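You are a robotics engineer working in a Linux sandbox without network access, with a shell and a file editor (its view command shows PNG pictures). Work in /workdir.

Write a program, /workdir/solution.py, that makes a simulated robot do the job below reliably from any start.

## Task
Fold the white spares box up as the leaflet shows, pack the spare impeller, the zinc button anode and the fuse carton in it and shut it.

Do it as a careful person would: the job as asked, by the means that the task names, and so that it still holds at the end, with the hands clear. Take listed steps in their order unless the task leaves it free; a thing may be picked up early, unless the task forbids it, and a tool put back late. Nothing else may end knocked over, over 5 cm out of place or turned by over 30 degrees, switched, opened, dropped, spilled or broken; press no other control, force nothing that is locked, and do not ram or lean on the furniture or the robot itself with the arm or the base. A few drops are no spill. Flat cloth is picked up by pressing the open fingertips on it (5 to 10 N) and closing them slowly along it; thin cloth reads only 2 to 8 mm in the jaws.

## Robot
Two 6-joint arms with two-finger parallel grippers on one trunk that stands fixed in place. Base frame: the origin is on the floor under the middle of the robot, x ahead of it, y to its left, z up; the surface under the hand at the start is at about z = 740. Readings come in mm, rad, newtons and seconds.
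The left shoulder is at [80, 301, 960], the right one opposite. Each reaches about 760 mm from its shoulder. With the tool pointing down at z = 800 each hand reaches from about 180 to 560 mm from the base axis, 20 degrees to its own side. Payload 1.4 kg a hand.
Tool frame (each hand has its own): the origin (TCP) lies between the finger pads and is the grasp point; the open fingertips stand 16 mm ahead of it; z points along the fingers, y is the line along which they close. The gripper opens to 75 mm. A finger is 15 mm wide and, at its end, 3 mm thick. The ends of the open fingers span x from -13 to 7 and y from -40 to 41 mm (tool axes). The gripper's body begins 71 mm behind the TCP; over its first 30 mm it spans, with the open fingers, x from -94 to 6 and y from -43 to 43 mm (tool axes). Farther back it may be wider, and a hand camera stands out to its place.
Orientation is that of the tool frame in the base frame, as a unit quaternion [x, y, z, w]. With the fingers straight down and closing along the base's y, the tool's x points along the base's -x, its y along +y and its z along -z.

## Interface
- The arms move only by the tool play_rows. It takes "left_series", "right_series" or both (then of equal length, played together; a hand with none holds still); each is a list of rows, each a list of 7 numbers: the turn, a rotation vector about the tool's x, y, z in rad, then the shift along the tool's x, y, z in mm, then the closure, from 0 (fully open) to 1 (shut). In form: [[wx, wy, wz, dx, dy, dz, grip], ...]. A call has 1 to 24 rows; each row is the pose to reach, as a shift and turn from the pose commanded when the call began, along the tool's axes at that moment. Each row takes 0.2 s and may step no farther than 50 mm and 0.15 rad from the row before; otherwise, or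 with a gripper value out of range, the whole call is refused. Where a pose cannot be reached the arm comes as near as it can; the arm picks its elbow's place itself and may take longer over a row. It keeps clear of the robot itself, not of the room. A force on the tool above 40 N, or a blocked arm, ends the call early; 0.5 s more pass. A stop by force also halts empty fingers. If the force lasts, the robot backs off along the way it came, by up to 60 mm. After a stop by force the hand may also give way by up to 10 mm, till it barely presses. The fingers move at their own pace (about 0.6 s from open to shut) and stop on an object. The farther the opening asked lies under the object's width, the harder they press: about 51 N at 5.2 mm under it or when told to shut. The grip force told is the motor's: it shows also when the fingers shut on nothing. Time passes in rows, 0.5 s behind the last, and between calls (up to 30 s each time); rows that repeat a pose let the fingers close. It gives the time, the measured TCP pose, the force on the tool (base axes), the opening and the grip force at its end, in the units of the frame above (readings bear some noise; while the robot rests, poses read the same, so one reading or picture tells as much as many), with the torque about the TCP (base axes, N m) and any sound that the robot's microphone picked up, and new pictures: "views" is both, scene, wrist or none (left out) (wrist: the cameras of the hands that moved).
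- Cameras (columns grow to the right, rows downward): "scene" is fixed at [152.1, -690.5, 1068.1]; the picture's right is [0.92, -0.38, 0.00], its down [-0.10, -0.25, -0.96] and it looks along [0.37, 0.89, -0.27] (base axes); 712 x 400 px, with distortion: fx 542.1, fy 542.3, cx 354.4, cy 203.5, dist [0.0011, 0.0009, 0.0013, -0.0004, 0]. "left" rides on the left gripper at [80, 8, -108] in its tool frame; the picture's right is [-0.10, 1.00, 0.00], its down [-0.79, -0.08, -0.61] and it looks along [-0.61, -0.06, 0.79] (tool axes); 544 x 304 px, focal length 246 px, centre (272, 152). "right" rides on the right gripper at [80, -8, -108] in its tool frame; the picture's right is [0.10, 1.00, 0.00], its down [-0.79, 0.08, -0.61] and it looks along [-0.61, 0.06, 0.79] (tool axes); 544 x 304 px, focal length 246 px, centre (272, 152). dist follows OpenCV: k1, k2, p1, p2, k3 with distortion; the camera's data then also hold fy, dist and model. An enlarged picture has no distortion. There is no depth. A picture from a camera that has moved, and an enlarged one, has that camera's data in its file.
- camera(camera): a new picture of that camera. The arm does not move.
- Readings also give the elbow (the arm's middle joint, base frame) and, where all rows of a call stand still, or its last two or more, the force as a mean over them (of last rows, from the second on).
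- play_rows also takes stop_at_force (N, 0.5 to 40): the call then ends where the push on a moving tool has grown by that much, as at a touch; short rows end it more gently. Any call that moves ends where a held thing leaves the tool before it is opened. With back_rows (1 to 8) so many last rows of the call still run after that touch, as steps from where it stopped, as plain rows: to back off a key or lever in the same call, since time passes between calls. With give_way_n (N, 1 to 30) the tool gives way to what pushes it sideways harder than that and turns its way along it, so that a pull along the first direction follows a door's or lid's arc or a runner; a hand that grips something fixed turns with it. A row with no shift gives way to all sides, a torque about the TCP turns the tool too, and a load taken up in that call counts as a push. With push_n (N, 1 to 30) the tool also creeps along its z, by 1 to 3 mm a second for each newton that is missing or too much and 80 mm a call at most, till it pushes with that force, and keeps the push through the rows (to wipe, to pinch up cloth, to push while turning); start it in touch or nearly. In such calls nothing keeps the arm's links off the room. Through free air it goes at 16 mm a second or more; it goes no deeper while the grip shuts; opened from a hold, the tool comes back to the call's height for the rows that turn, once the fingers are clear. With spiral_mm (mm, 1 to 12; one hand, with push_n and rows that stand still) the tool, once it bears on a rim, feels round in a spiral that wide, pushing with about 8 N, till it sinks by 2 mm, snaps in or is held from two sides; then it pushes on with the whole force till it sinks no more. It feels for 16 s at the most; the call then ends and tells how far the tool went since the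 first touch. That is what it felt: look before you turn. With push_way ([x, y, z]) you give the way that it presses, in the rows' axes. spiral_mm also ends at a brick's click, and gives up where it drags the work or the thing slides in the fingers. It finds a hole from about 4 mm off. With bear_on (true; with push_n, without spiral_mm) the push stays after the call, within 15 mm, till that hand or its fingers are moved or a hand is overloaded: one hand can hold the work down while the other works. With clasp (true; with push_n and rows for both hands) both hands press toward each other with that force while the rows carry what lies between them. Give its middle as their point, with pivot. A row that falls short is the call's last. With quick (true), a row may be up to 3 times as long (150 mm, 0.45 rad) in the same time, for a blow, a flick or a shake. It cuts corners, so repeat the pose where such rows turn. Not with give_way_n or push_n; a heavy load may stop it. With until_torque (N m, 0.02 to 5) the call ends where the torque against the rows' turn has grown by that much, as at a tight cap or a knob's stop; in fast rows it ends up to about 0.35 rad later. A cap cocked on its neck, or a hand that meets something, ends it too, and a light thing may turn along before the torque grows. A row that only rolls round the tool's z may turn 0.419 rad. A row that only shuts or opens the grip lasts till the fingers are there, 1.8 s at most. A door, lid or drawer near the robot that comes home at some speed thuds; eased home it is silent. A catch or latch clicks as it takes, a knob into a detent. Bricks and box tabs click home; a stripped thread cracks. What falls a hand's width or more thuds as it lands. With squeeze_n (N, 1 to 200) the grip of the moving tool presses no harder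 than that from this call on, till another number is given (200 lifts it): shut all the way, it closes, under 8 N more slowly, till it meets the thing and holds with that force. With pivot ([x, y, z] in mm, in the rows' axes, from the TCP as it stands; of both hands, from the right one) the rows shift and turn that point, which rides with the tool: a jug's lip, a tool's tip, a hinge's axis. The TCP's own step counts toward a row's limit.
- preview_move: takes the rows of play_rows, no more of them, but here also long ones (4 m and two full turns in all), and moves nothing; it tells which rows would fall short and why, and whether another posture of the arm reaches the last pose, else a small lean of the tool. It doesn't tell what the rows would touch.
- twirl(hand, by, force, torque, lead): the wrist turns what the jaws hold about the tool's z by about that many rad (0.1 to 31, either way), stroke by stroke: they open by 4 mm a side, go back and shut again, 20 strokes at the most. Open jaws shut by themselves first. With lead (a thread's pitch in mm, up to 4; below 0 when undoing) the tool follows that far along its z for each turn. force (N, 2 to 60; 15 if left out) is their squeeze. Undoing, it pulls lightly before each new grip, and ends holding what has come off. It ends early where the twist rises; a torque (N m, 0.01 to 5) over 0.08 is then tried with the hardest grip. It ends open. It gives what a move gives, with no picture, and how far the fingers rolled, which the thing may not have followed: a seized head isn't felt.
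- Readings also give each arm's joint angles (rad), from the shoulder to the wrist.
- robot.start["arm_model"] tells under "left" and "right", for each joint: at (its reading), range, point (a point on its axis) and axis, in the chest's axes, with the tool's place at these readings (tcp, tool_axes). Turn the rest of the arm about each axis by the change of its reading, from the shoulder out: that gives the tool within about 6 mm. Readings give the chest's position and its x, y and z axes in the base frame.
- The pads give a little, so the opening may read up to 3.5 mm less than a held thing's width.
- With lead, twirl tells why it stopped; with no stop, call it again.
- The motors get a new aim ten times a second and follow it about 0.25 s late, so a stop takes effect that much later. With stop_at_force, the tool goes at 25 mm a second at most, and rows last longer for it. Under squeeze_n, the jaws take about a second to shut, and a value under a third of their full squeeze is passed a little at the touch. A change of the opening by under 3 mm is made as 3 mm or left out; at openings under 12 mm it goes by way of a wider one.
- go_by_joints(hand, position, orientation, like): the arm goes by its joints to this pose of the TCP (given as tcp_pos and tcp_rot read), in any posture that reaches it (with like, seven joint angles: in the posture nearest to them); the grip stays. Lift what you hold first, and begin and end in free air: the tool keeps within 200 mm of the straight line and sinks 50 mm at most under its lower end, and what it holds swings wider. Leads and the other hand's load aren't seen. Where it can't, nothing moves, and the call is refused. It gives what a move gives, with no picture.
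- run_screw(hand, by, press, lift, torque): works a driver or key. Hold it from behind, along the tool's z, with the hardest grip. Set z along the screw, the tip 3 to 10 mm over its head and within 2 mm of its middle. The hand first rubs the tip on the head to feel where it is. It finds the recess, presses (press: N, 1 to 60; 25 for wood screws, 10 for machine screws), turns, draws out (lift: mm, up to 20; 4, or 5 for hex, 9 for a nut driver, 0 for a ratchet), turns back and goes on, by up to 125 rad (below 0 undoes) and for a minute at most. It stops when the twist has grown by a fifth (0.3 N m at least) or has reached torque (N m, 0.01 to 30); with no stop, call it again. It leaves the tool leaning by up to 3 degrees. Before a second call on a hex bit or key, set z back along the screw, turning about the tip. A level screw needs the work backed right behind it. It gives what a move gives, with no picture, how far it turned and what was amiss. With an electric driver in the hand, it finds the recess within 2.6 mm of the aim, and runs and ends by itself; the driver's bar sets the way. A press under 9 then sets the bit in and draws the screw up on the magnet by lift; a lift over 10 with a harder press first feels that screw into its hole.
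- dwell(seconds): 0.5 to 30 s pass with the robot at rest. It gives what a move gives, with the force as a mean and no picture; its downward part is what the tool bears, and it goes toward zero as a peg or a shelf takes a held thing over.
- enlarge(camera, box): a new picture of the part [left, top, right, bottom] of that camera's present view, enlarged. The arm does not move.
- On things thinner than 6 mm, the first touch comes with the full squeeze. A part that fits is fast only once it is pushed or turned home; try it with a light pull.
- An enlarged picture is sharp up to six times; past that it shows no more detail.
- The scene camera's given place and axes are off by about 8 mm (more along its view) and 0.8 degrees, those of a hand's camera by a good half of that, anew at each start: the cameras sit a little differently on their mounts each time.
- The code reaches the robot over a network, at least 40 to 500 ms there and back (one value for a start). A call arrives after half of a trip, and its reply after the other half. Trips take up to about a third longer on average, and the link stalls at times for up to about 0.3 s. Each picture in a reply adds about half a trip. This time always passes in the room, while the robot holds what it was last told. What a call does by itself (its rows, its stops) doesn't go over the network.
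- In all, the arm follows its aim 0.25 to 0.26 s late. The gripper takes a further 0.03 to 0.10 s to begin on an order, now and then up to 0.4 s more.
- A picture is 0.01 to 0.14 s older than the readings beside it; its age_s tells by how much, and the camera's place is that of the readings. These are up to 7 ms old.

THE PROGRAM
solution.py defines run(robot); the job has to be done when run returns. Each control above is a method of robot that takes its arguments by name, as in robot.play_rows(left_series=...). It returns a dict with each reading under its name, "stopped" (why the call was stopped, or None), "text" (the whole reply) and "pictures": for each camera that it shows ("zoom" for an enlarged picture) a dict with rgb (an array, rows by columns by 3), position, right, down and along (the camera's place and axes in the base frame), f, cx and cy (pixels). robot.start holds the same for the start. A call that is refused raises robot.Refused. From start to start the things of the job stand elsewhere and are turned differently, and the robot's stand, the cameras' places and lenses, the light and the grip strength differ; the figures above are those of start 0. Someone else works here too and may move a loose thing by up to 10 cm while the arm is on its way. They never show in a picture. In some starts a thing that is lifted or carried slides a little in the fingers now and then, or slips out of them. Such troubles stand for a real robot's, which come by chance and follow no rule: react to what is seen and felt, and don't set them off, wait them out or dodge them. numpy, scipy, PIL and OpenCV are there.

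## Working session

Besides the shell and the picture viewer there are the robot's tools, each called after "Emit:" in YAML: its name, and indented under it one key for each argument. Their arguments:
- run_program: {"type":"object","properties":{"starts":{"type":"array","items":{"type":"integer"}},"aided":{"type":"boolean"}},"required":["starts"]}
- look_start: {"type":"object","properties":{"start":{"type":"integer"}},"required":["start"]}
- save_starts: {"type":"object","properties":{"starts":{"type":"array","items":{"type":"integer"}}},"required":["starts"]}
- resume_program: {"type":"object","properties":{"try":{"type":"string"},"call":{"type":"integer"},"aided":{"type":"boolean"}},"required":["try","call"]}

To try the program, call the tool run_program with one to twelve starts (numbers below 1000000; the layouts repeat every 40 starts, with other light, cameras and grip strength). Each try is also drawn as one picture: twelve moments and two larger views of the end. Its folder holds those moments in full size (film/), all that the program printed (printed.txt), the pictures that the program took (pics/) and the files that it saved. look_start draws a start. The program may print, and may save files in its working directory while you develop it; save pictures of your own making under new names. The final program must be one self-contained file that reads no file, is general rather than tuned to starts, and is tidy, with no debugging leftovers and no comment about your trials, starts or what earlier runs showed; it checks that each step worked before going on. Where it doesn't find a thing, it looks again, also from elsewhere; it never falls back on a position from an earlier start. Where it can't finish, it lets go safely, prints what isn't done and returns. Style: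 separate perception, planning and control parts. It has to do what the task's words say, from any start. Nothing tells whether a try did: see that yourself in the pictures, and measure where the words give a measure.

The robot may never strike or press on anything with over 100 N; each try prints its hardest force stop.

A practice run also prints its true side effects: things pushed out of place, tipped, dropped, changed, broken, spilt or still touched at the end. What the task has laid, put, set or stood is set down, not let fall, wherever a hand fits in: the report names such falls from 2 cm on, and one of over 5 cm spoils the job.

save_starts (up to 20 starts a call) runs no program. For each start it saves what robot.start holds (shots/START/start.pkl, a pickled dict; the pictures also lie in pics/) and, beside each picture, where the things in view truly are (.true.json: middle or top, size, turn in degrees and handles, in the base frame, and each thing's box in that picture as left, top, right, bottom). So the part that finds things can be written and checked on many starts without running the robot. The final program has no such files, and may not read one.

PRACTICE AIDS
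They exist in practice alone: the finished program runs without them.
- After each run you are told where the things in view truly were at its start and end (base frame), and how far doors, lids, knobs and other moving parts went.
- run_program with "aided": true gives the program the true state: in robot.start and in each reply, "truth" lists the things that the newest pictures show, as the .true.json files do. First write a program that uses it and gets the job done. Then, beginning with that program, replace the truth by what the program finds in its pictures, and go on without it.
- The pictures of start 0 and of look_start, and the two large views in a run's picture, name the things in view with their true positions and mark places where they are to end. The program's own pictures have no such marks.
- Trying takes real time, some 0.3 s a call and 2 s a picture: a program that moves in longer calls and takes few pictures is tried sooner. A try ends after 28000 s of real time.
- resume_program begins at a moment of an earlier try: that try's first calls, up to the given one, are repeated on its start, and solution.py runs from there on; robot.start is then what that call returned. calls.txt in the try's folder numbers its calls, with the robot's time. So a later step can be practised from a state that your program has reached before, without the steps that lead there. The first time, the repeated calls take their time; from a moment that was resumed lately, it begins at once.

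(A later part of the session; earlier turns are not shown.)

```bash
cd /workdir && ls -la . src dev runs && cat b.sh && wc -l src/* dev/*
```

```text
.:
total 92
drwxr-xr-x  9 agent agent  4096 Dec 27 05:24 .
drwxr-xr-x 22 root  root   4096 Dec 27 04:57 ..
drwxr-xr-x  2 agent agent  4096 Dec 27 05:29 __pycache__
-rwxr-xr-x  1 agent agent   112 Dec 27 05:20 b.sh
drwxr-xr-x  2 agent agent  4096 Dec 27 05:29 dev
-rw-r--r--  1 agent agent  1570 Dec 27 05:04 geo.py
-rw-r--r--  1 agent agent   875 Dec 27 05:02 mont.py
drwxr-xr-x  2 agent agent  4096 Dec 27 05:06 pics
drwxr-xr-x 11 agent agent  4096 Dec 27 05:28 runs
drwxr-xr-x 42 agent agent  4096 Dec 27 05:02 shots
-rw-r--r--  1 agent agent 33106 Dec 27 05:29 solution.py
drwxr-xr-x  2 agent agent  4096 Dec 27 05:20 src
drwxr-xr-x  3 agent agent  4096 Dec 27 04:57 start0
-rw-r--r--  1 agent agent   428 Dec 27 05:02 tab.py

dev:
total 68
drwxr-xr-x 2 agent agent 4096 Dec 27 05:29 .
drwxr-xr-x 9 agent agent 4096 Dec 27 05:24 ..
-rw-r--r-- 1 agent agent 2970 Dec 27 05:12 cal.py
-rw-r--r-- 1 agent agent 5402 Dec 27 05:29 common.py
-rw-r--r-- 1 agent agent 2339 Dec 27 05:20 e1.py
-rw-r--r-- 1 agent agent 1408 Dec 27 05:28 e2.py
-rw-r--r-- 1 agent agent 4555 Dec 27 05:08 fit0.py
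-rw-r--r-- 1 agent agent 1321 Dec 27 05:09 kin0.py
-rw-r--r-- 1 agent agent  925 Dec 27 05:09 kin1.py
-rw-r--r-- 1 agent agent 2998 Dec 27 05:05 lib0.py
-rw-r--r-- 1 agent agent 1812 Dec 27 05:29 mock.py
-rw-r--r-- 1 agent agent  972 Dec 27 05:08 prof.py
-rw-r--r-- 1 agent agent 1611 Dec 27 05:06 rect.py
-rw-r--r-- 1 agent agent  969 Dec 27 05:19 t.py
-rw-r--r-- 1 agent agent  591 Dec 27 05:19 t2.py

runs:
total 44
drwxr-xr-x 11 agent agent 4096 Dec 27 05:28 .
drwxr-xr-x  9 agent agent 4096 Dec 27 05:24 ..
drwxr-xr-x  4 agent agent 4096 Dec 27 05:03 003_start0
drwxr-xr-x  4 agent agent 4096 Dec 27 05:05 004_start14
drwxr-xr-x  4 agent agent 4096 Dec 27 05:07 005_start0
drwxr-xr-x  4 agent agent 4096 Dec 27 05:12 006_start15
drwxr-xr-x  4 agent agent 4096 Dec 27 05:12 006_start2
drwxr-xr-x  4 agent agent 4096 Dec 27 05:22 007_start35
drwxr-xr-x  4 agent agent 4096 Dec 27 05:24 008_start35
drwxr-xr-x  4 agent agent 4096 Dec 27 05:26 009_start35
drwxr-xr-x  4 agent agent 4096 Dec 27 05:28 010_start35

src:
total 44
drwxr-xr-x 2 agent agent 4096 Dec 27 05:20 .
drwxr-xr-x 9 agent agent 4096 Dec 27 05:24 ..
-rw-r--r-- 1 agent agent 2394 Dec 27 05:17 a_geometry.py
-rw-r--r-- 1 agent agent 5806 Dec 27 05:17 b_arm.py
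-rw-r--r-- 1 agent agent 3952 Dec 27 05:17 c_box.py
-rw-r--r-- 1 agent agent 8379 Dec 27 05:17 d_see.py
-rw-r--r-- 1 agent agent 5765 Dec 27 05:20 f_control.py
#!/bin/bash
cd /workdir; cat src/[a-f]_*.py dev/common.py "$@" > solution.py; python3 -m py_compile solution.py
  107 src/a_geometry.py
  125 src/b_arm.py
   89 src/c_box.py
  176 src/d_see.py
  132 src/f_control.py
   43 dev/cal.py
   81 dev/common.py
   44 dev/e1.py
   22 dev/e2.py
   63 dev/fit0.py
   23 dev/kin0.py
   15 dev/kin1.py
   57 dev/lib0.py
   38 dev/mock.py
   15 dev/prof.py
   29 dev/rect.py
   18 dev/t.py
    9 dev/t2.py
 1086 total
```

```bash
cd /workdir && cat src/a_geometry.py src/b_arm.py src/c_box.py
```

```text
"""Fold the white spares box, pack the three spares in it and shut it."""
import cv2
import numpy as np
from scipy.optimize import least_squares
from scipy.spatial.transform import Rotation

# =============================================================================
# Geometry (mm and degrees; a pose is a 4 x 4 matrix)
# =============================================================================

HANDS = ("left", "right")
SIDE = {"left": 1, "right": -1}
TABLE = 740.0
X, Y, Z = np.eye(3)


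class Trouble(Exception):
    """A step did not work and cannot be put right."""


def unit(v):
    v = np.asarray(v, float)
    return v / np.linalg.norm(v)


def cosd(a):
    return np.cos(np.radians(a))


def sind(a):
    return np.sin(np.radians(a))


def wrap(a):
    return (a + 180.0) % 360.0 - 180.0


def spin(rotvec):
    return cv2.Rodrigues(np.asarray(rotvec, float))[0]


def spin_of(rot):
    return Rotation.from_matrix(rot).as_rotvec()


def turn(axis, angle):
    return spin(unit(axis) * np.radians(angle))


def pose(rot=None, at=(0, 0, 0)):
    T = np.eye(4)
    T[:3, :3] = np.eye(3) if rot is None else rot
    T[:3, 3] = at
    return T


def inverse(T):
    return pose(T[:3, :3].T, -T[:3, :3].T @ T[:3, 3])


def carry(T, points):
    return np.asarray(points, float) @ T[:3, :3].T + T[:3, 3]


def shifted(T, by):
    return pose(T[:3, :3], T[:3, 3] + by)


def about(point, rot):
    """The motion that turns by rot about the point."""
    point = np.asarray(point, float)
    return pose(rot, point - rot @ point)


def nudge(x):
    """The small motion given by a shift and a rotation vector."""
    return pose(spin(x[3:6]), x[:3])


def on_table(x, y, yaw):
    return pose(turn(Z, yaw), (x, y, TABLE))


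def yaw_of(T):
    return float(np.degrees(np.arctan2(T[1, 0], T[0, 0])))


def blend(A, B, s):
    rot = A[:3, :3] @ spin(s * spin_of(A[:3, :3].T @ B[:3, :3]))
    return pose(rot, A[:3, 3] + s * (B[:3, 3] - A[:3, 3]))


def gap(A, B):
    """Distance and angle between two poses."""
    angle = np.linalg.norm(spin_of(A[:3, :3].T @ B[:3, :3]))
    return float(np.linalg.norm(A[:3, 3] - B[:3, 3])), float(np.degrees(angle))


def axes(z, x):
    """The rotation with this z axis whose x axis is nearest to x."""
    z = unit(z)
    x = unit(np.asarray(x, float) - z * np.dot(x, z))
    return np.column_stack([x, np.cross(z, x), z])


DOWN = axes(-Z, -X)

# =============================================================================
# Model of an arm
# =============================================================================

# Joints as used here: azimuth, shoulder, elbow, wrist pitch, wrist yaw, roll.
JOINT_LOW = np.array([-2.58, -1.535, 0.035, -1.535, -1.535, -2.059])
JOINT_HIGH = np.array([2.58, 2.059, 3.054, 1.535, 1.535, 2.059])
UPPER_ARM, FOREARM, FOREARM_BEND = 264.0, 252.24, 0.2402
WRIST, HAND_LENGTH, HAND_OFFSET = 74.0, 166.3, 44.0
OPENING = 75.0
TIP = np.array([0.0, 0.0, 16.0])


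def arm_base(hand):
    return np.array([60.0, 300.0 * SIDE[hand], 960.0])


def joints_read(hand, reply):
    q, s = reply[hand + "_joint angles"], SIDE[hand]
    return np.array([-s * q[0], q[1], q[3], q[4], s * (q[5] - np.pi / 2), -s * q[6]])


def arm_chain(hand, q):
    """Shoulder, elbow, wrist pitch and wrist yaw points, and the tool's pose."""
    out = np.array([np.cos(q[0]), np.sin(q[0]), 0.0])
    left = np.array([-out[1], out[0], 0.0])
    fore, pitch = q[1] + q[2] - FOREARM_BEND, q[1] + q[2] + q[3] - np.pi / 2
    shoulder = arm_base(hand) + 20.0 * out
    elbow = shoulder + UPPER_ARM * (np.sin(q[1]) * out + np.cos(q[1]) * Z)
    wrist = elbow + FOREARM * (np.sin(fore) * out + np.cos(fore) * Z)
    ahead = np.cos(pitch) * out - np.sin(pitch) * Z
    under = -np.sin(pitch) * out - np.cos(pitch) * Z
    z = np.cos(q[4]) * ahead + np.sin(q[4]) * left
    beside = np.sin(q[4]) * ahead - np.cos(q[4]) * left
    x = np.cos(q[5]) * under - np.sin(q[5]) * beside
    y = -np.sin(q[5]) * under - np.cos(q[5]) * beside
    knuckle = wrist + WRIST * ahead
    tool = pose(np.column_stack([x, y, z]), knuckle + HAND_LENGTH * z + HAND_OFFSET * x)
    return np.array([shoulder, elbow, wrist, knuckle]), tool


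def forward(hand, q):
    return arm_chain(hand, q)[1]


def solve_arm(hand, T):
    """Joint angles for a tool pose, and the room left to the nearest limit (rad)."""
    x, z = T[:3, 0], T[:3, 2]
    w = T[:3, 3] - HAND_LENGTH * z - HAND_OFFSET * x - arm_base(hand)
    azimuth = np.arctan2(w[1], w[0])
    out = np.array([np.cos(azimuth), np.sin(azimuth), 0.0])
    left = np.array([-out[1], out[0], 0.0])
    yaw = np.arcsin(np.clip(z @ left, -1, 1))
    pitch = np.arctan2(-z[2], z @ out)
    r, h = np.hypot(w[0], w[1]) - 20.0 - WRIST * np.cos(pitch), w[2] + WRIST * np.sin(pitch)
    span = np.hypot(r, h)
    bend = np.arccos(np.clip((span**2 - UPPER_ARM**2 - FOREARM**2) / (2 * UPPER_ARM * FOREARM), -1, 1))
    shoulder = np.arctan2(r, h) - np.arctan2(FOREARM * np.sin(bend), UPPER_ARM + FOREARM * np.cos(bend))
    elbow = bend + FOREARM_BEND
    under = -np.sin(pitch) * out - np.cos(pitch) * Z
    beside = np.sin(yaw) * (np.cos(pitch) * out - np.sin(pitch) * Z) - np.cos(yaw) * left
    q = np.array([azimuth, shoulder, elbow, pitch - shoulder - elbow + np.pi / 2, yaw, np.arctan2(-x @ beside, x @ under)])
    room = min((q - JOINT_LOW).min(), (JOINT_HIGH - q).min(), (UPPER_ARM + FOREARM - span) / 100.0)
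    return q, float(room)


class ArmModel:
    """Where the tool and its camera truly are, given what the motors read."""

    # Joint zeros, base shift and turn, camera shift and turn, sag of three joints.
    SPREAD = np.r_[np.radians([0.3, 0.6, 0.6, 3, 3, 3]), [12.0] * 3, np.radians([0.6] * 3),
                   [4.0] * 3, np.radians([0.4] * 3), np.radians([0.6] * 3)]

    def __init__(self, hand, start):
        self.hand = hand
        self.x = np.zeros(len(self.SPREAD))
        self.mount = inverse(forward(hand, joints_read(hand, start))) @ Picture(start["pictures"][hand]).pose

    def offsets(self, q, x):
        fore = np.sin(q[1] + q[2] - FOREARM_BEND)
        hand = np.sin(q[1] + q[2] + q[3]) * np.cos(q[4])
        return x[:6] + np.r_[0, x[18:21] * [np.sin(q[1]) + 0.7 * fore + 0.3 * hand - 1.3, fore + 0.4 * hand - 1, hand], 0, 0]

    def base(self, x):
        foot = arm_base(self.hand)
        return shifted(about(foot, spin(x[9:12])), x[6:9])

    def tool(self, q, x=None):
        x = self.x if x is None else x
        return self.base(x) @ forward(self.hand, q + self.offsets(q, x))

    def camera_mount(self, x=None):
        x = self.x if x is None else x
        return pose(spin(x[15:18]) @ self.mount[:3, :3], self.mount[:3, 3] + x[12:15])

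    def joints_for(self, T):
        """The motor readings at which the tool truly has this pose, and their room."""
        q, room = solve_arm(self.hand, inverse(self.base(self.x)) @ T)
        span_room = room if room < min((q - JOINT_LOW).min(), (JOINT_HIGH - q).min()) else np.inf
        q = q - self.offsets(q, self.x)
        return q, float(min((q - JOINT_LOW).min(), (JOINT_HIGH - q).min(), span_room))

    def calibrate(self, sightings, fingertips=None):
        """Fit the model to (joints, camera pose, information) and to the fingertips' pixels."""
        roots = []
        for _, _, information in sightings:
            noise = np.linalg.inv(information) + np.diag(np.r_[[0.7] * 3, np.radians([0.2] * 3)] ** 2)
            roots.append(np.linalg.cholesky(np.linalg.inv(noise)).T)

        def misfit(u):
            x = u * self.SPREAD
            mount, out = self.camera_mount(x), [u]
            for (q, seen, _), root in zip(sightings, roots):
                D = inverse(seen) @ self.tool(q, x) @ mount
                out.append(root @ np.r_[D[:3, 3], cv2.Rodrigues(D[:3, :3])[0].ravel()])
            if fingertips is not None:
                lens, pixels = fingertips
                out.append((lens.project(SEEN_TIPS, mount)[0] - pixels).ravel() / 0.4)
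            return np.concatenate(out)

        fit = least_squares(misfit, self.x / self.SPREAD, loss="soft_l1", f_scale=2.5, max_nfev=12)
        self.x = fit.x * self.SPREAD
        return float(np.sqrt(np.mean(fit.fun[len(self.x):] ** 2)))


# =============================================================================
# Model of the box
# =============================================================================

# The box frame has its origin on the table under the middle of the floor; y points to the lid.
CARD = 3.0
HALF_X, HALF_Y, WALL = 96.5, 76.5, 53.0
EAR_HINGE, EAR = 73.2, 59.5
WING_HINGE, WING = 92.1, 44.6
LID, FLAP, WALL_TOP, INNER = 143.1, 44.0, 6.7, 51.7


def symmetric(half):
    return half + [(-x, y) for x, y in half[::-1]]


def mirrored(outline, sx, sy=1):
    outline = [(sx * x, sy * y) for x, y in outline]
    return outline if sx * sy > 0 else outline[::-1]


def make_panels():
    """name: (parent, point of the crease, its axis, outline anticlockwise), all in the flat blank."""
    panels = {
        "floor": (None, None, None, symmetric([(96.5, -76.5), (96.5, 76.5)])),
        "front": ("floor", (0, -76.5), -X, symmetric([(97.8, -129.5), (97.8, -84), (96.5, -76.5)])),
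        "top": ("front", (0, -129.5), -X, symmetric([(93.2, -136.2), (93.5, -129.5)])),
        "inner": ("top", (0, -136.2), -X, symmetric([(36, -188), (37.5, -191), (68.5, -191), (70, -188),
                                                    (90.5, -188), (93.2, -136.2)])),
        "back": ("floor", (0, 76.5), X, symmetric([(96.5, 76.5), (96.5, 129.6)])),
        "lid": ("back", (0, 129.6), X, symmetric([(92.3, 129.6), (92.3, 272.7)])),
        "flap": ("lid", (0, 272.7), X, symmetric([(87.2, 272.7), (75.2, 316.7)])),
    }
    side = [(96.5, -73.2), (149.3, -73.2), (149.3, 73.2), (96.5, 73.2)]
    ear = [(100, 73.2), (147.5, 73.2), (147.5, 113.2), (137.5, 133), (100, 133)]
    wing = [(92.1, 136), (99, 137.3), (110, 144), (119, 153), (128, 167), (136.7, 185), (136.7, 248), (92.1, 265.6)]
    for s, sign in ((1, "+"), (-1, "-")):
        panels["side" + sign] = ("floor", (s * HALF_X, 0), -s * Y, mirrored(side, s))
        panels["front ear" + sign] = ("side" + sign, (0, -EAR_HINGE), -X, mirrored(ear, s, -1))
        panels["back ear" + sign] = ("side" + sign, (0, EAR_HINGE), X, mirrored(ear, s))
        panels["wing" + sign] = ("lid", (s * WING_HINGE, 0), -s * Y, mirrored(wing, s))
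    return panels


PANELS = make_panels()


def panel_poses(place, angles):
    """For each panel, the motion that takes it from the flat blank to where it is."""
    poses = {"floor": place}
    for name, (parent, point, axis, _) in PANELS.items():
        if parent:
            poses[name] = poses[parent] @ about((*point, CARD / 2), turn(axis, angles.get(name, 0.0)))
    return poses


def inside(outline, points, margin=0.0):
    """Which of the points lie in the outline, grown by the margin (its convex hull)."""
    hull = cv2.convexHull(np.array(outline, np.float32))[:, 0].astype(float)
    along = np.roll(hull, -1, 0) - hull
    normal = np.column_stack([along[:, 1], -along[:, 0]]) / np.linalg.norm(along, axis=1)[:, None]
    return (points[..., :2] @ normal.T - (hull * normal).sum(1)).max(-1) < margin


def edge_samples(outline, step):
    """Points along an outline, and the outward normals there."""
    points, normals = [], []
    for a, b in zip(np.array(outline, float), np.roll(np.array(outline, float), -1, 0)):
        length = np.linalg.norm(b - a)
        if length > 10:
            d = (b - a) / length
            for t in np.linspace(3, length - 3, max(2, int((length - 6) / step) + 1)):
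                points.append([*(a + t * d), 0])
                normals.append([d[1], -d[0], 0])
    return np.array(points), np.array(normals)


def on_blank(points, margin=0.0):
    return np.any([inside(panel[3], points, margin) for panel in PANELS.values()], 0)


def make_blank_rim():
    points, normals = map(np.vstack, zip(*(edge_samples(panel[3], 4.0) for panel in PANELS.values())))
    free = ~on_blank(points + 4.5 * normals) & ~on_blank(points + 8 * normals)
    return points[free] + CARD * Z, normals[free]


BLANK_RIM = make_blank_rim()
```

```bash
cd /workdir && cat src/d_see.py src/f_control.py
```

```text
# =============================================================================
# Perception
# =============================================================================

SEEN_TIPS = np.array([[6.0, -39.2, 15.0], [6.0, 39.2, 15.0]])


class Picture:
    """A picture and the pose of its camera (x right, y down, z along the view)."""

    def __init__(self, data):
        self.rgb = np.ascontiguousarray(data["rgb"][..., :3])
        rot = Rotation.from_matrix(np.column_stack([data["right"], data["down"], data["along"]]))
        self.pose = pose(rot.as_matrix(), data["position"])
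        self.focal = np.array([data["f"], data.get("fy", data["f"])], float)
        self.centre = np.array([data["cx"], data["cy"]], float)
        self.dist = np.array(data.get("dist", np.zeros(5)), float)
        self.size = np.array(self.rgb.shape[1::-1])
        self.joints = None

    def project(self, points, camera=None):
        """Pixels and depths of points."""
        camera = self.pose if camera is None else camera
        d = (np.asarray(points, float) - camera[:3, 3]) @ camera[:3, :3]
        u = d[..., :2] / np.maximum(d[..., 2:], 1.0)
        if self.dist.any():
            k1, k2, p1, p2 = self.dist[:4]
            x, y = u[..., 0], u[..., 1]
            r = np.minimum(x * x + y * y, 2.0)
            k = 1 + k1 * r + k2 * r * r
            u = np.stack([x * k + 2 * p1 * x * y + p2 * (r + 2 * x * x),
                          y * k + p1 * (r + 2 * y * y) + 2 * p2 * x * y], -1)
        return u * self.focal + self.centre, d[..., 2]

    def shows(self, points, border=3):
        u, depth = self.project(points)
        return (depth > 20) & (u > border).all(-1) & (u < self.size - 1 - border).all(-1)

    def on_level(self, pixels, z):
        """The points at height z that these pixels show."""
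        u = (np.asarray(pixels, float) - self.centre) / self.focal
        rays = np.concatenate([u, np.ones_like(u[..., :1])], -1) @ self.pose[:3, :3].T
        return self.pose[:3, 3] + rays * (z - self.pose[2, 3]) / rays[..., 2:]


def sample(image, pixels):
    pixels = np.asarray(pixels, np.float32)
    flat = pixels.reshape(-1, pixels.shape[-2], 2)
    out = cv2.remap(image, flat[..., 0], flat[..., 1], cv2.INTER_LINEAR, borderMode=cv2.BORDER_REPLICATE)
    return out.reshape(pixels.shape[:-1] + image.shape[2:])


def brownness(rgb):
    g = cv2.GaussianBlur(rgb, (0, 0), 1).astype(np.float32)
    return (g[..., 0] - g[..., 2]) / (g.sum(-1) + 30)


def whiteness(rgb):
    g = rgb.astype(np.float32)
    return 1.5 * g[..., 2] - 0.5 * g[..., 0]


def image_normals(picture, points, tangents, outward, camera=None):
    u = picture.project(points, camera)[0]
    t = picture.project(points + tangents, camera)[0] - u
    n = np.column_stack([t[:, 1], -t[:, 0]]) / (np.linalg.norm(t, axis=1)[:, None] + 1e-9)
    return u, n * np.sign(((picture.project(points + outward, camera)[0] - u) * n).sum(1))[:, None]


def peak(profiles, steps):
    """Place and height of each profile's highest point."""
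    k = profiles[:, 1:-1].argmax(1) + 1
    a, b, c = (profiles[np.arange(len(k)), k + i] for i in (-1, 0, 1))
    return steps[k] + (steps[1] - steps[0]) * np.clip(0.5 * (a - c) / np.minimum(a - 2 * b + c, -1e-3), -1, 1), b


def locate_camera(picture, place, reach=25):
    """Fit the camera's pose to the rim of the flat blank: (pose, information, points that fit) or None."""
    points, normals = carry(place, BLANK_RIM[0]), BLANK_RIM[1] @ place[:3, :3].T
    white, brown = whiteness(picture.rgb), brownness(picture.rgb)
    prior = np.diag(0.3 / np.array([25.0] * 3 + [0.1] * 3) ** 2)
    camera = picture.pose
    for radius in [r for r in (40, 25, 14, 8, 4, 3, 2) if r <= reach]:
        u, n = image_normals(picture, points, np.cross(normals, Z), normals, camera)
        steps = np.arange(-radius - 2, radius + 2.01, 0.5)
        levels = sample(white, u[:, None] + steps[:, None] * n[:, None])
        offset, drop = peak(levels[:, :-4] - levels[:, 4:], steps[2:-2])
        edge = u + offset[:, None] * n
        good = ((drop > 25) & (sample(brown, edge + 5 * n) > 0.06) & (picture.project(points, camera)[1] > 30)
                & (edge > 3).all(1) & (edge < picture.size - 4).all(1))
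        if good.sum() < 30:
            return None
        for _ in range(4):
            def misfit(x):
                return ((picture.project(points[good], camera @ nudge(x))[0] - edge[good]) * n[good]).sum(1)
            r = misfit(np.zeros(6))
            J = np.column_stack([(misfit(1e-4 * e) - r) / 1e-4 for e in np.eye(6)])
            weight = 1 / (1 + (r / max(0.4, radius / 6)) ** 2)
            D = inverse(picture.pose) @ camera
            H = J.T @ (J * weight[:, None]) + prior
            camera = camera @ nudge(-np.linalg.solve(H, J.T @ (weight * r) + prior @ np.r_[D[:3, 3], spin_of(D[:3, :3])]))
    fitting = int((np.abs(r) < 1).sum())
    return (camera, H, fitting) if fitting >= max(60, 0.8 * len(r)) else None


def blank_guesses(picture, count=4):
    """Likely places of the flat blank, best first, from the picture's colours on the table."""
    cell, low = 6.0, np.array([-150.0, -900.0])
    grid = np.stack(np.meshgrid(np.arange(220), np.arange(300), indexing="ij"), -1) * cell + low
    points = np.concatenate([grid, np.full(grid.shape[:2] + (1,), TABLE + CARD)], -1)
    u = picture.project(points)[0]
    brown, level = sample(brownness(picture.rgb), u), sample(picture.rgb.min(-1), u)
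    seen = picture.shows(points)
    bench = seen & (brown > 0.08)
    white = seen & (brown < 0.05) & (level > (1.25 * np.median(level[bench]) if bench.any() else 90))
    offsets = np.stack(np.meshgrid(*[np.arange(-58, 59)] * 2, indexing="ij"), -1) * cell
    body = on_blank(offsets).astype(np.float32)
    ring = on_blank(offsets, 22).astype(np.float32) - body
    on_body = white - 3.0 * bench.astype(np.float32)
    on_ring = 2.5 * bench - 2.5 * white.astype(np.float32)
    found = []
    for yaw in range(0, 360, 5):
        M = cv2.getRotationMatrix2D((58, 58), yaw, 1)
        score = sum(cv2.filter2D(image.astype(np.float32), -1, cv2.warpAffine(kernel, M, (117, 117)),
                                 borderType=cv2.BORDER_CONSTANT) for image, kernel in ((on_body, body), (on_ring, ring)))
        i = np.unravel_index(score.argmax(), score.shape)
        found.append((float(score[i]), *grid[i], yaw))
    guesses = []
    for _, x, y, yaw in sorted(found, reverse=True):
        if all(abs(wrap(yaw - yaw_of(g))) > 12 for g in guesses):
            guesses.append(on_table(x, y, yaw))
    return guesses[:count]


def find_blank(picture, guesses=None):
    """The blank's place and the camera's corrected pose, or None."""
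    best = None
    for guess in blank_guesses(picture) if guesses is None else guesses:
        fit = locate_camera(picture, guess, 14)
        if fit and (best is None or fit[2] > best[1][2]):
            best = guess, fit
    if best is None:
        return None
    guess, (camera, _, _) = best

    def moved(x):
        return shifted(about(guess[:3, 3], spin([0, 0, x[2]])), [x[0], x[1], 0])

    def misfit(x):
        D = inverse(picture.pose) @ moved(x) @ camera
        return np.r_[D[:3, 3] / 8.0, spin_of(D[:3, :3]) / 0.009]

    M = moved(least_squares(misfit, np.zeros(3)).x)
    return (M @ guess, M @ camera) if gap(M @ camera, picture.pose)[1] < 10 else None


def find_fingertips(pictures, mount):
    """The pixels of the two open fingertips, which stay dark while the background changes."""
    brightest = np.max([p.rgb.max(-1) for p in pictures], 0).astype(np.float32)
    tips = []
    for u in pictures[0].project(SEEN_TIPS, mount)[0]:
        corner = u.astype(int) - (26, 24)
        patch = cv2.resize(brightest[corner[1]:corner[1] + 52, corner[0]:corner[0] + 52], None, fx=4, fy=4,
                           interpolation=cv2.INTER_CUBIC)
        dark = patch < 0.5 * (np.percentile(patch, 3) + np.percentile(patch, 80))
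        labels = cv2.connectedComponents(dark.astype(np.uint8))[1]
        if not labels[-1].any():
            return None
        rows, columns = np.nonzero(labels == np.bincount(labels[-1])[1:].argmax() + 1)
        if rows.min() == 0:
            return None
        end = rows < rows.min() + 10
        tips.append(corner + (np.array([columns[end].mean(), rows[end].mean()]) + 0.5) / 4 - 0.5)
    return pictures[0], np.array(tips)


# =============================================================================
# Control
# =============================================================================

SHUT, OPEN = 1.0, 0.0


def closure(width):
    return float(np.clip(1 - width / OPENING, 0, 1))


class Arms:
    """Moves the hands to true poses, and keeps track of what the motors were told."""

    def __init__(self, robot):
        self.robot, self.reply = robot, robot.start
        self.model = {h: ArmModel(h, robot.start) for h in HANDS}
        self.aim = {h: forward(h, self.joints(h)) for h in HANDS}
        self.grip = {h: closure(self.width(h)) for h in HANDS}
        self.trim = {h: np.zeros(3) for h in HANDS}
        self.scene_fix = np.eye(4)
        self.stopped = None

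    def joints(self, hand):
        return joints_read(hand, self.reply)

    def width(self, hand):
        return self.reply[hand + "_grip_width"]

    def force(self, hand):
        return np.array(self.reply[hand + "_wrist_force"], float)

    def at(self, hand):
        """The true pose of the tool."""
        return self.model[hand].tool(self.joints(hand))

    def aimed_joints(self, hand):
        return solve_arm(hand, self.aim[hand])[0]

    def goal(self, hand):
        """The true pose that the tool is told to have."""
        return shifted(self.model[hand].tool(self.aimed_joints(hand)), -self.trim[hand])

    def motor_pose(self, hand, T):
        return forward(hand, self.model[hand].joints_for(shifted(T, self.trim[hand]))[0])

    def play(self, series, **options):
        """Play {hand: [(pose in the motors' terms, closure)]}; False if it ended short."""
        length = max(map(len, series.values()))
        series = {h: rows + rows[-1:] * (length - len(rows)) for h, rows in series.items()}
        size = -(-length // -(-length // 24))
        for first in range(0, length, size):
            part = {h: rows[first:first + size] for h, rows in series.items()}
            arguments = {}
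            for hand, rows in part.items():
                steps = [(inverse(self.aim[hand]) @ T, grip) for T, grip in rows]
                arguments[hand + "_series"] = [[*map(float, spin_of(D[:3, :3])), *map(float, D[:3, 3]), float(grip)]
                                               for D, grip in steps]
            self.reply = self.robot.play_rows(**arguments, **options)
            self.stopped = self.reply["stopped"]
            short = [h for h in part if f"{h} hand out of reach" in self.reply["text"]]
            for hand, rows in part.items():
                self.aim[hand], self.grip[hand] = rows[-1]
                if self.stopped or hand in short:
                    self.aim[hand] = forward(hand, self.joints(hand))
                    self.trim[hand] = np.zeros(3)
            if self.stopped or short:
                self.stopped = self.stopped or "out of reach"
                return False
        return True

    def line(self, hand, ways, step):
        """Rows along straight lines through true poses; a number among them sets the closure."""
        here, grip, rows = self.goal(hand), self.grip[hand], []
        for way in ways:
            if np.isscalar(way):
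                grip = way
                rows.append((self.motor_pose(hand, here), grip))
                continue
            distance, angle = gap(here, way)
            count = int(max(1, np.ceil(distance / step), np.ceil(angle / min(7.0, 2 + step / 2))))
            rows += [(self.motor_pose(hand, blend(here, way, k / count)), grip) for k in range(1, count + 1)]
            here = way
        return rows

    def move(self, ways, step=30.0, **options):
        return self.play({h: self.line(h, w, step) for h, w in ways.items()}, **options)

    def swing(self, routes, grips=None):
        """Go through lists of joint angles, straight in the joints."""
        series = {}
        for hand, route in routes.items():
            self.trim[hand] = np.zeros(3)
            grip = (grips or {}).get(hand, self.grip[hand])
            here, series[hand] = self.aimed_joints(hand), []
            for q in route:
                count = 1
                while True:
                    poses = [forward(hand, here + (q - here) * k / count) for k in range(count + 1)]
                    if all(d < 42 and a < 7.5 for d, a in map(gap, poses, poses[1:])):
                        break
                    count += 1 + count // 5
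                series[hand] += [(T, grip) for T in poses[1:]]
                here = q
        return self.play(series)

    def settle(self, *hands, within=1.0, tries=3):
        """Trim the command until the tools in free air truly are where they should be."""
        for _ in range(tries):
            goals = {h: self.goal(h) for h in hands}
            errors = {h: goals[h][:3, 3] - self.at(h)[:3, 3] for h in hands}
            off = [h for h in hands if np.linalg.norm(errors[h]) > within]
            if not off:
                return
            for hand in off:
                self.trim[hand] = np.clip(self.trim[hand] + 0.8 * errors[hand], -12, 12)
            self.play({h: [(self.motor_pose(h, goals[h]), self.grip[h])] * 2 for h in off})

    def picture(self, camera, box=None):
        """A new picture, with the camera's true pose."""
        if box is None:
            picture = Picture(self.robot.camera(camera=camera)["pictures"][camera])
        else:
            picture = Picture(self.robot.enlarge(camera=camera, box=[int(b) for b in box])["pictures"]["zoom"])
        if camera == "scene":
            picture.pose = self.scene_fix @ picture.pose
        else:
            picture.joints = self.joints(camera)
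            picture.pose = self.at(camera) @ self.model[camera].camera_mount()
        return picture
```

```bash
cd /workdir && cat dev/common.py dev/e1.py dev/e2.py dev/mock.py
```

```text
import pickle, os, time
np.set_printoptions(precision=1, suppress=True, linewidth=200)
def truth(arms):
    return {t['name'].replace('white spares box','').strip():t for t in arms.reply.get('truth',[])}
def tr(arms,refresh=False):
    if refresh:
        r=arms.robot.camera(camera='scene'); arms.reply=dict(arms.reply,truth=r.get('truth',[]))
    T=truth(arms); b=T.get('',{})
    return f"box{b.get('centre')} {b.get('yaw')} t{b.get('tilt')} "+' '.join(f"{''.join(w[0] for w in k.split()) if k!='lid' else k}={t['now']:.0f}" for k,t in sorted(T.items()) if abs(t.get('now',0))>0.9)
def st(arms,h,B=None):
    T=arms.at(h); G=arms.goal(h); p=carry(T,TIP); e=p-carry(G,TIP); F=arms.force(h)
    if B is not None: p=carry(inverse(B),p); e=e@B[:3,:3]; F=F@B[:3,:3]
    return f"{h[0]} tip{p} e{e} a{gap(T,G)[1]:.1f} F{F} w{arms.width(h):.1f}"+(f" STOP {arms.stopped[:80]}" if arms.stopped else '')+''.join(' '+l for l in arms.reply['text'].split('\n') if 'sound' in l or 'heard' in l or 'click' in l)
def zoom(arms,P,half):
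    p=arms.scene0; u,z=p.project(P); k=half*p.focal[0]/z
    return arms.picture('scene',[max(0,u[0]-k*1.78),max(0,u[1]-k),min(711,u[0]+k*1.78),min(399,u[1]+k)])
def tip_pose(tip,R): return pose(R,np.asarray(tip,float)-R@TIP)
def dump(arms,name,**extra):
    d={k:v for k,v in arms.__dict__.items() if k not in('robot','reply','model','scene0')}
    d['model']={h:m.__dict__ for h,m in arms.model.items()}; d['scene0']=arms.scene0.__dict__; d['extra']=extra
    d['calls']=arms.robot.calls; pickle.dump(d,open(name+'.pkl','wb')); print('DUMP',name,arms.robot.calls)
def restore(robot,path):
    d=pickle.load(open(path,'rb')); a=Arms.__new__(Arms); ex=d.pop('extra'); a.__dict__.update(d); a.robot=Counted(robot,d.get('calls',47)); a.reply=robot.start
    a.model={}
    for h,m in d['model'].items(): a.model[h]=ArmModel.__new__(ArmModel); a.model[h].__dict__.update(m)
    a.scene0=Picture.__new__(Picture); a.scene0.__dict__.update(d['scene0'])
    return a,ex
PARK={h:np.array([SIDE[h]*0.9,0.0,1.6,1.4,0,0]) for h in HANDS}
def orient(cam_az,lean_az=0,lean=0):
    """tool x towards azimuth cam_az, then hand leaning (top) towards lean_az"""
    d=np.array([cosd(lean_az),sind(lean_az),0]); return turn(np.cross(Z,d),lean)@axes(-Z,[cosd(cam_az),sind(cam_az),0])
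def goto(a,ts,grips=None,up=70):
    r={}
    for h,T in ts.items():
        G=a.goal(h); q,room=a.model[h].joints_for(shifted(T,up*Z))
        if room<0 or a.model[h].joints_for(T)[1]<0: print('ROOM',h,room,a.model[h].joints_for(T))
        r[h]=[q]
    a.swing(r,grips)

class Counted:
    def __init__(s,robot,calls=0): s.inner=robot; s.calls=calls; s.start=robot.start; s.Refused=robot.Refused; s.truth=robot.start.get('truth',[])
    def __getattr__(s,n):
        f=getattr(s.inner,n)
        def g(**k):
            s.calls+=1; r=f(**k); s.truth=r.get('truth',s.truth); return r
        return g
LOG=[]
_play=Arms.play
def _logged(self,series,**o):
    r=_play(self,series,**o); LOG.append(dict(reply={k:v for k,v in self.reply.items() if k not in('pictures','truth')},aim=dict(self.aim),call=self.robot.calls))
    if self.stopped: print('!!',self.robot.calls,self.stopped[:100],[l[:200] for l in self.reply['text'].split('\n') if 'out of reach' in l])
    return r
Arms.play=_logged
def savelog(): pickle.dump(LOG,open('log.pkl','wb'))
CENTRES={'':('floor',(0,0)),'right back ear':('back ear+',(123,102.6)),'left back ear':('back ear-',(-123,102.6)),'right lid wing':('wing+',(112.3,204.6)),'left lid wing':('wing-',(-112.3,204.6)),'back wall':('back',(0,103.2)),'right side':('side+',(123.1,0)),'left side':('side-',(-123.1,0)),'lid':('lid',(0,201.3)),'inner wall':('inner',(0,-162.5)),'wall top':('top',(0,-133.1)),'front wall':('front',(0,-103.2)),'lid flap':('flap',(0,294.7)),'right front ear':('front ear+',(123,-102.5)),'left front ear':('front ear-',(-123,-102.5))}
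class Truth:
    """true box state, mapped into the calibrated world"""
    def __init__(s,a,B=None,W=None,ang=None):
        s.a=a; s.B=B; s.ang=dict(ang or {}); s.W=np.eye(4) if W is None else W
        s.get()
        if W is None: s.W=B@inverse(s.B); s.B=B
    def get(s,cams=('scene',)):
        for c in cams:
            s.a.robot.camera(camera=c)
            T={t['name'].replace('white spares box','').strip():t for t in s.a.robot.truth}
            s.fresh=set()
            for k,t in T.items():
                if 'now' in t: s.ang[CENTRES[k][0]]=t['now']; s.fresh.add(CENTRES[k][0])
            P=panel_poses(np.eye(4),s.ang); A=[];C=[]
            for k,t in T.items():
                if k in CENTRES:
                    n,c=CENTRES[k]; par=PANELS[n][0]
                    if n=='floor' or par=='floor' or par in s.fresh or abs(s.ang.get(par,0))<1: A.append(complex(*carry(P[n],[*c,1.5])[:2])); C.append(complex(*t['centre'][:2]))
            if len(A)>2:
                A=np.array(A);C=np.array(C); z=((C-C.mean())*(A-A.mean()).conj()).sum(); z/=abs(z); o=C.mean()-z*A.mean()
                s.B=s.W@on_table(o.real,o.imag,np.degrees(np.angle(z)))
            s.T=T
        return s
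    def __str__(s):
        return f"[{s.B[0,3]:.0f} {s.B[1,3]:.0f} {yaw_of(s.B):.1f} t{s.T.get('',{}).get('tilt')}] "+' '.join(f"{k.replace(' ear','E')}={v:.0f}{'' if k in s.fresh else '?'}" for k,v in sorted(s.ang.items()) if abs(v)>.9)
def hold_point(T,pt): return lambda p: pose(T,np.asarray(p,float)-T@np.asarray(pt,float))
PARK={h:np.array([SIDE[h]*0.9,0.0,1.6,1.4,0,0]) for h in HANDS}
def cal_views(h,B,n,rng):
    out=[]
    while len(out)<n:
        p=carry(B,[rng.uniform(-70,70),rng.uniform(-150,250),rng.uniform(60,140)])
        az=np.degrees(np.arctan2(p[1]-300*SIDE[h],p[0]-60))
        R=turn(Z,az)@turn(Y,rng.uniform(-50,20))@turn(X,rng.uniform(-35,35))@turn(Z,rng.uniform(-100,100))@DOWN
        T=pose(R,p); cp=carry(T,[80,0,-108]); al=R@[-.61,0,.79]
        if al[2]>-.6 or cp[2]<880 or cp[0]<200: continue
        hit=carry(inverse(B),cp+al*(740-cp[2])/al[2])
        if abs(hit[0])>90 or not -110<hit[1]<240: continue
        pts=carry(T,[[-95,60,-47],[-95,-60,-47],[-44,0,-170],[0,0,16]])
        if pts[:,2].min()<790 or pts[:,0].max()>B[0,3]+150 or pts[:,0].min()<220: continue
        q,room=solve_arm(h,T)
        if room>.12: out.append(q)
    return out
def run(robot):
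    a=Arms(robot); a.swing({h:[PARK[h]] for h in HANDS})
    p=a.picture('scene'); B,cam=find_blank(p); a.scene_fix=cam@inverse(p.pose); p.pose=cam; a.scene0=p
    print(B[:3,3],yaw_of(B),tr(a,True))
    rng=np.random.default_rng(0)
    for h in HANDS:
        S=[];pics=[]
        for q in cal_views(h,B,10,rng):
            here=a.aimed_joints(h)
            up=[solve_arm(h,shifted(forward(h,k),30*Z))[0] for k in(here,q)]
            if not a.swing({h:[up[0],up[1],q,q]}): print(a.reply['text'])
            p=a.picture(h); pics.append(p); f=locate_camera(p,B,40 if len(S)<2 else 14)
            if f:
                print(h,f[2],np.array(gap(f[0],p.pose)))
                S.append((p.joints,f[0],f[1])); a.model[h].calibrate(S)
        tips=find_fingertips(pics,a.model[h].mount); print(a.model[h].calibrate(S,tips),a.model[h].x/ArmModel.SPREAD)
        a.swing({h:[solve_arm(h,shifted(a.aim[h],40*Z))[0],PARK[h]]})
    dump(a,'cal',B=B)
    for h in HANDS:
      for pt in([0,-40,3],[-60,40,3]):
        R=turn(Z,-30*SIDE[h])@turn(Y,-20)@DOWN
        T=tip_pose(carry(B,pt),R)
        a.swing({h:[a.model[h].joints_for(shifted(T,80*Z))[0]]},{h:SHUT}); a.move({h:[shifted(T,10*Z)]}); print(st(a,h,B)); a.settle(h); print(st(a,h,B))
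        for dz in(4,0,-3,-6,-10,-14):
            a.move({h:[shifted(T,dz*Z)]*3}); print(dz,st(a,h,B))
        a.move({h:[shifted(T,80*Z)]})
      a.swing({h:[PARK[h]]})
    print(os.getcwd(),os.path.exists('/workdir/NOTES.md'))
def run(robot):
    a,ex=restore(robot,'/workdir/runs/007_start35/cal.pkl'); B=ex['B']; t=Truth(a,B)
    H=tip_pose(carry(B,[0,100,3]),orient(-110,-110,30))
    goto(a,{'right':H},{h:SHUT for h in HANDS})
    a.move({'right':[shifted(H,8*Z)]}); a.settle('right')
    a.move({'right':[shifted(H,-14*Z)]},step=5); print(st(a,'right',B))
    for name,R,grip,pt,push in(('pad',orient(90,90,20),closure(30),[0,15,16],20),('pad out',turn(Y,12)@orient(90,90,30),closure(30),[0,15,16],20),('outer',turn(Y,12)@orient(90,90,30),SHUT,[0,-2.5,16],20)):
        B=t.get().B; print(name,R[:,1])
        pt=np.array(pt,float); pt[1]*=np.sign(R[0,1]); pt[0]=6
        f=hold_point(R,pt)
        def P(r,ang,y=-40): return f(carry(B,[-96.5-r*cosd(ang),y,1.5+r*sind(ang)]))
        def rep(s): print(s,carry(inverse(B)@a.at('left'),pt),a.force('left')@B[:3,:3],t.get())
        goto(a,{'left':P(62,0)},{'left':grip},up=30)
        a.move({'left':[shifted(P(62,0),8*Z)]}); a.settle('left')
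        a.move({'left':[shifted(P(62,0),-2.5*Z)]},step=4); rep('down')
        for r,ang in((45,-2),(53-push,-2)):
            a.move({'left':[P(r,ang)]},step=4); rep((r,ang))
        for ang in(10,20,35,50):
            a.move({'left':[shifted(P(53,ang),-push*X)]},step=3); rep(ang)
            if ang==20: zoom(a,carry(B,[-140,-40,20]),60); a.picture('left')
        a.move({'left':[shifted(P(70,40),20*Z)]}); rep('off')
    savelog()
"""kinematic dry run: python3 dev/mock.py START"""
import sys,pickle,os,json,numpy as np
os.makedirs('/tmp/mock',exist_ok=True); os.chdir('/tmp/mock')
G={'__name__':'sol'}; exec(compile(open('/workdir/solution.py').read(),'solution.py','exec'),G)
s=int(sys.argv[1]); start=pickle.load(open(f'/workdir/shots/{s}/start.pkl','rb'))
start['truth']=json.load(open(f'/workdir/shots/{s}/pics/000_scene.true.json'))['things']
class Refused(Exception): pass
class M:
    Refused=Refused
    def __init__(m): m.start=start; m.r=dict(start); m.aim={h:G['forward'](h,G['joints_read'](h,start)) for h in G['HANDS']}
    def put(m,h,T):
        q,room=G['solve_arm'](h,T); sg=G['SIDE'][h]; m.aim[h]=T
        m.r[h+'_joint angles']=[-sg*q[0],q[1],0,q[2],q[3],np.pi/2+sg*q[4],-sg*q[5]]; return room,q
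    def play_rows(m,**k):
        m.r=dict(m.r,stopped=None,text='')
        for h in G['HANDS']:
            rows=k.get(h+'_series')
            if rows:
                A=m.aim[h]; prev=A; assert len(rows)<=24; worst=(9,)
                for r in rows:
                    T=A@G['pose'](G['spin'](r[:3]),r[3:6]); d,a=G['gap'](prev,T); prev=T
                    if d>50 or a>8.59: print('MOCK step too long',h,d,a)
                    room,q=m.put(h,T); worst=min(worst,(room,list(q.round(2))))
                if worst[0]<0: print('MOCK limit',h,worst)
                m.r[h+'_grip_width']=75*(1-rows[-1][6])
        return m.r
    def camera(m,camera): return m.r
    def enlarge(m,camera,box): return dict(m.r,pictures={'zoom':start['pictures'][camera]})
    def dwell(m,seconds): return m.r
robot=M()
if 'restore' in G:
    old=G['restore']
    def restore(r,path):
        a,ex=old(r,path)
        for h in G['HANDS']: robot.put(h,a.aim[h])
        a.reply=robot.r; return a,ex
    G['restore']=restore
G['run'](robot)
```

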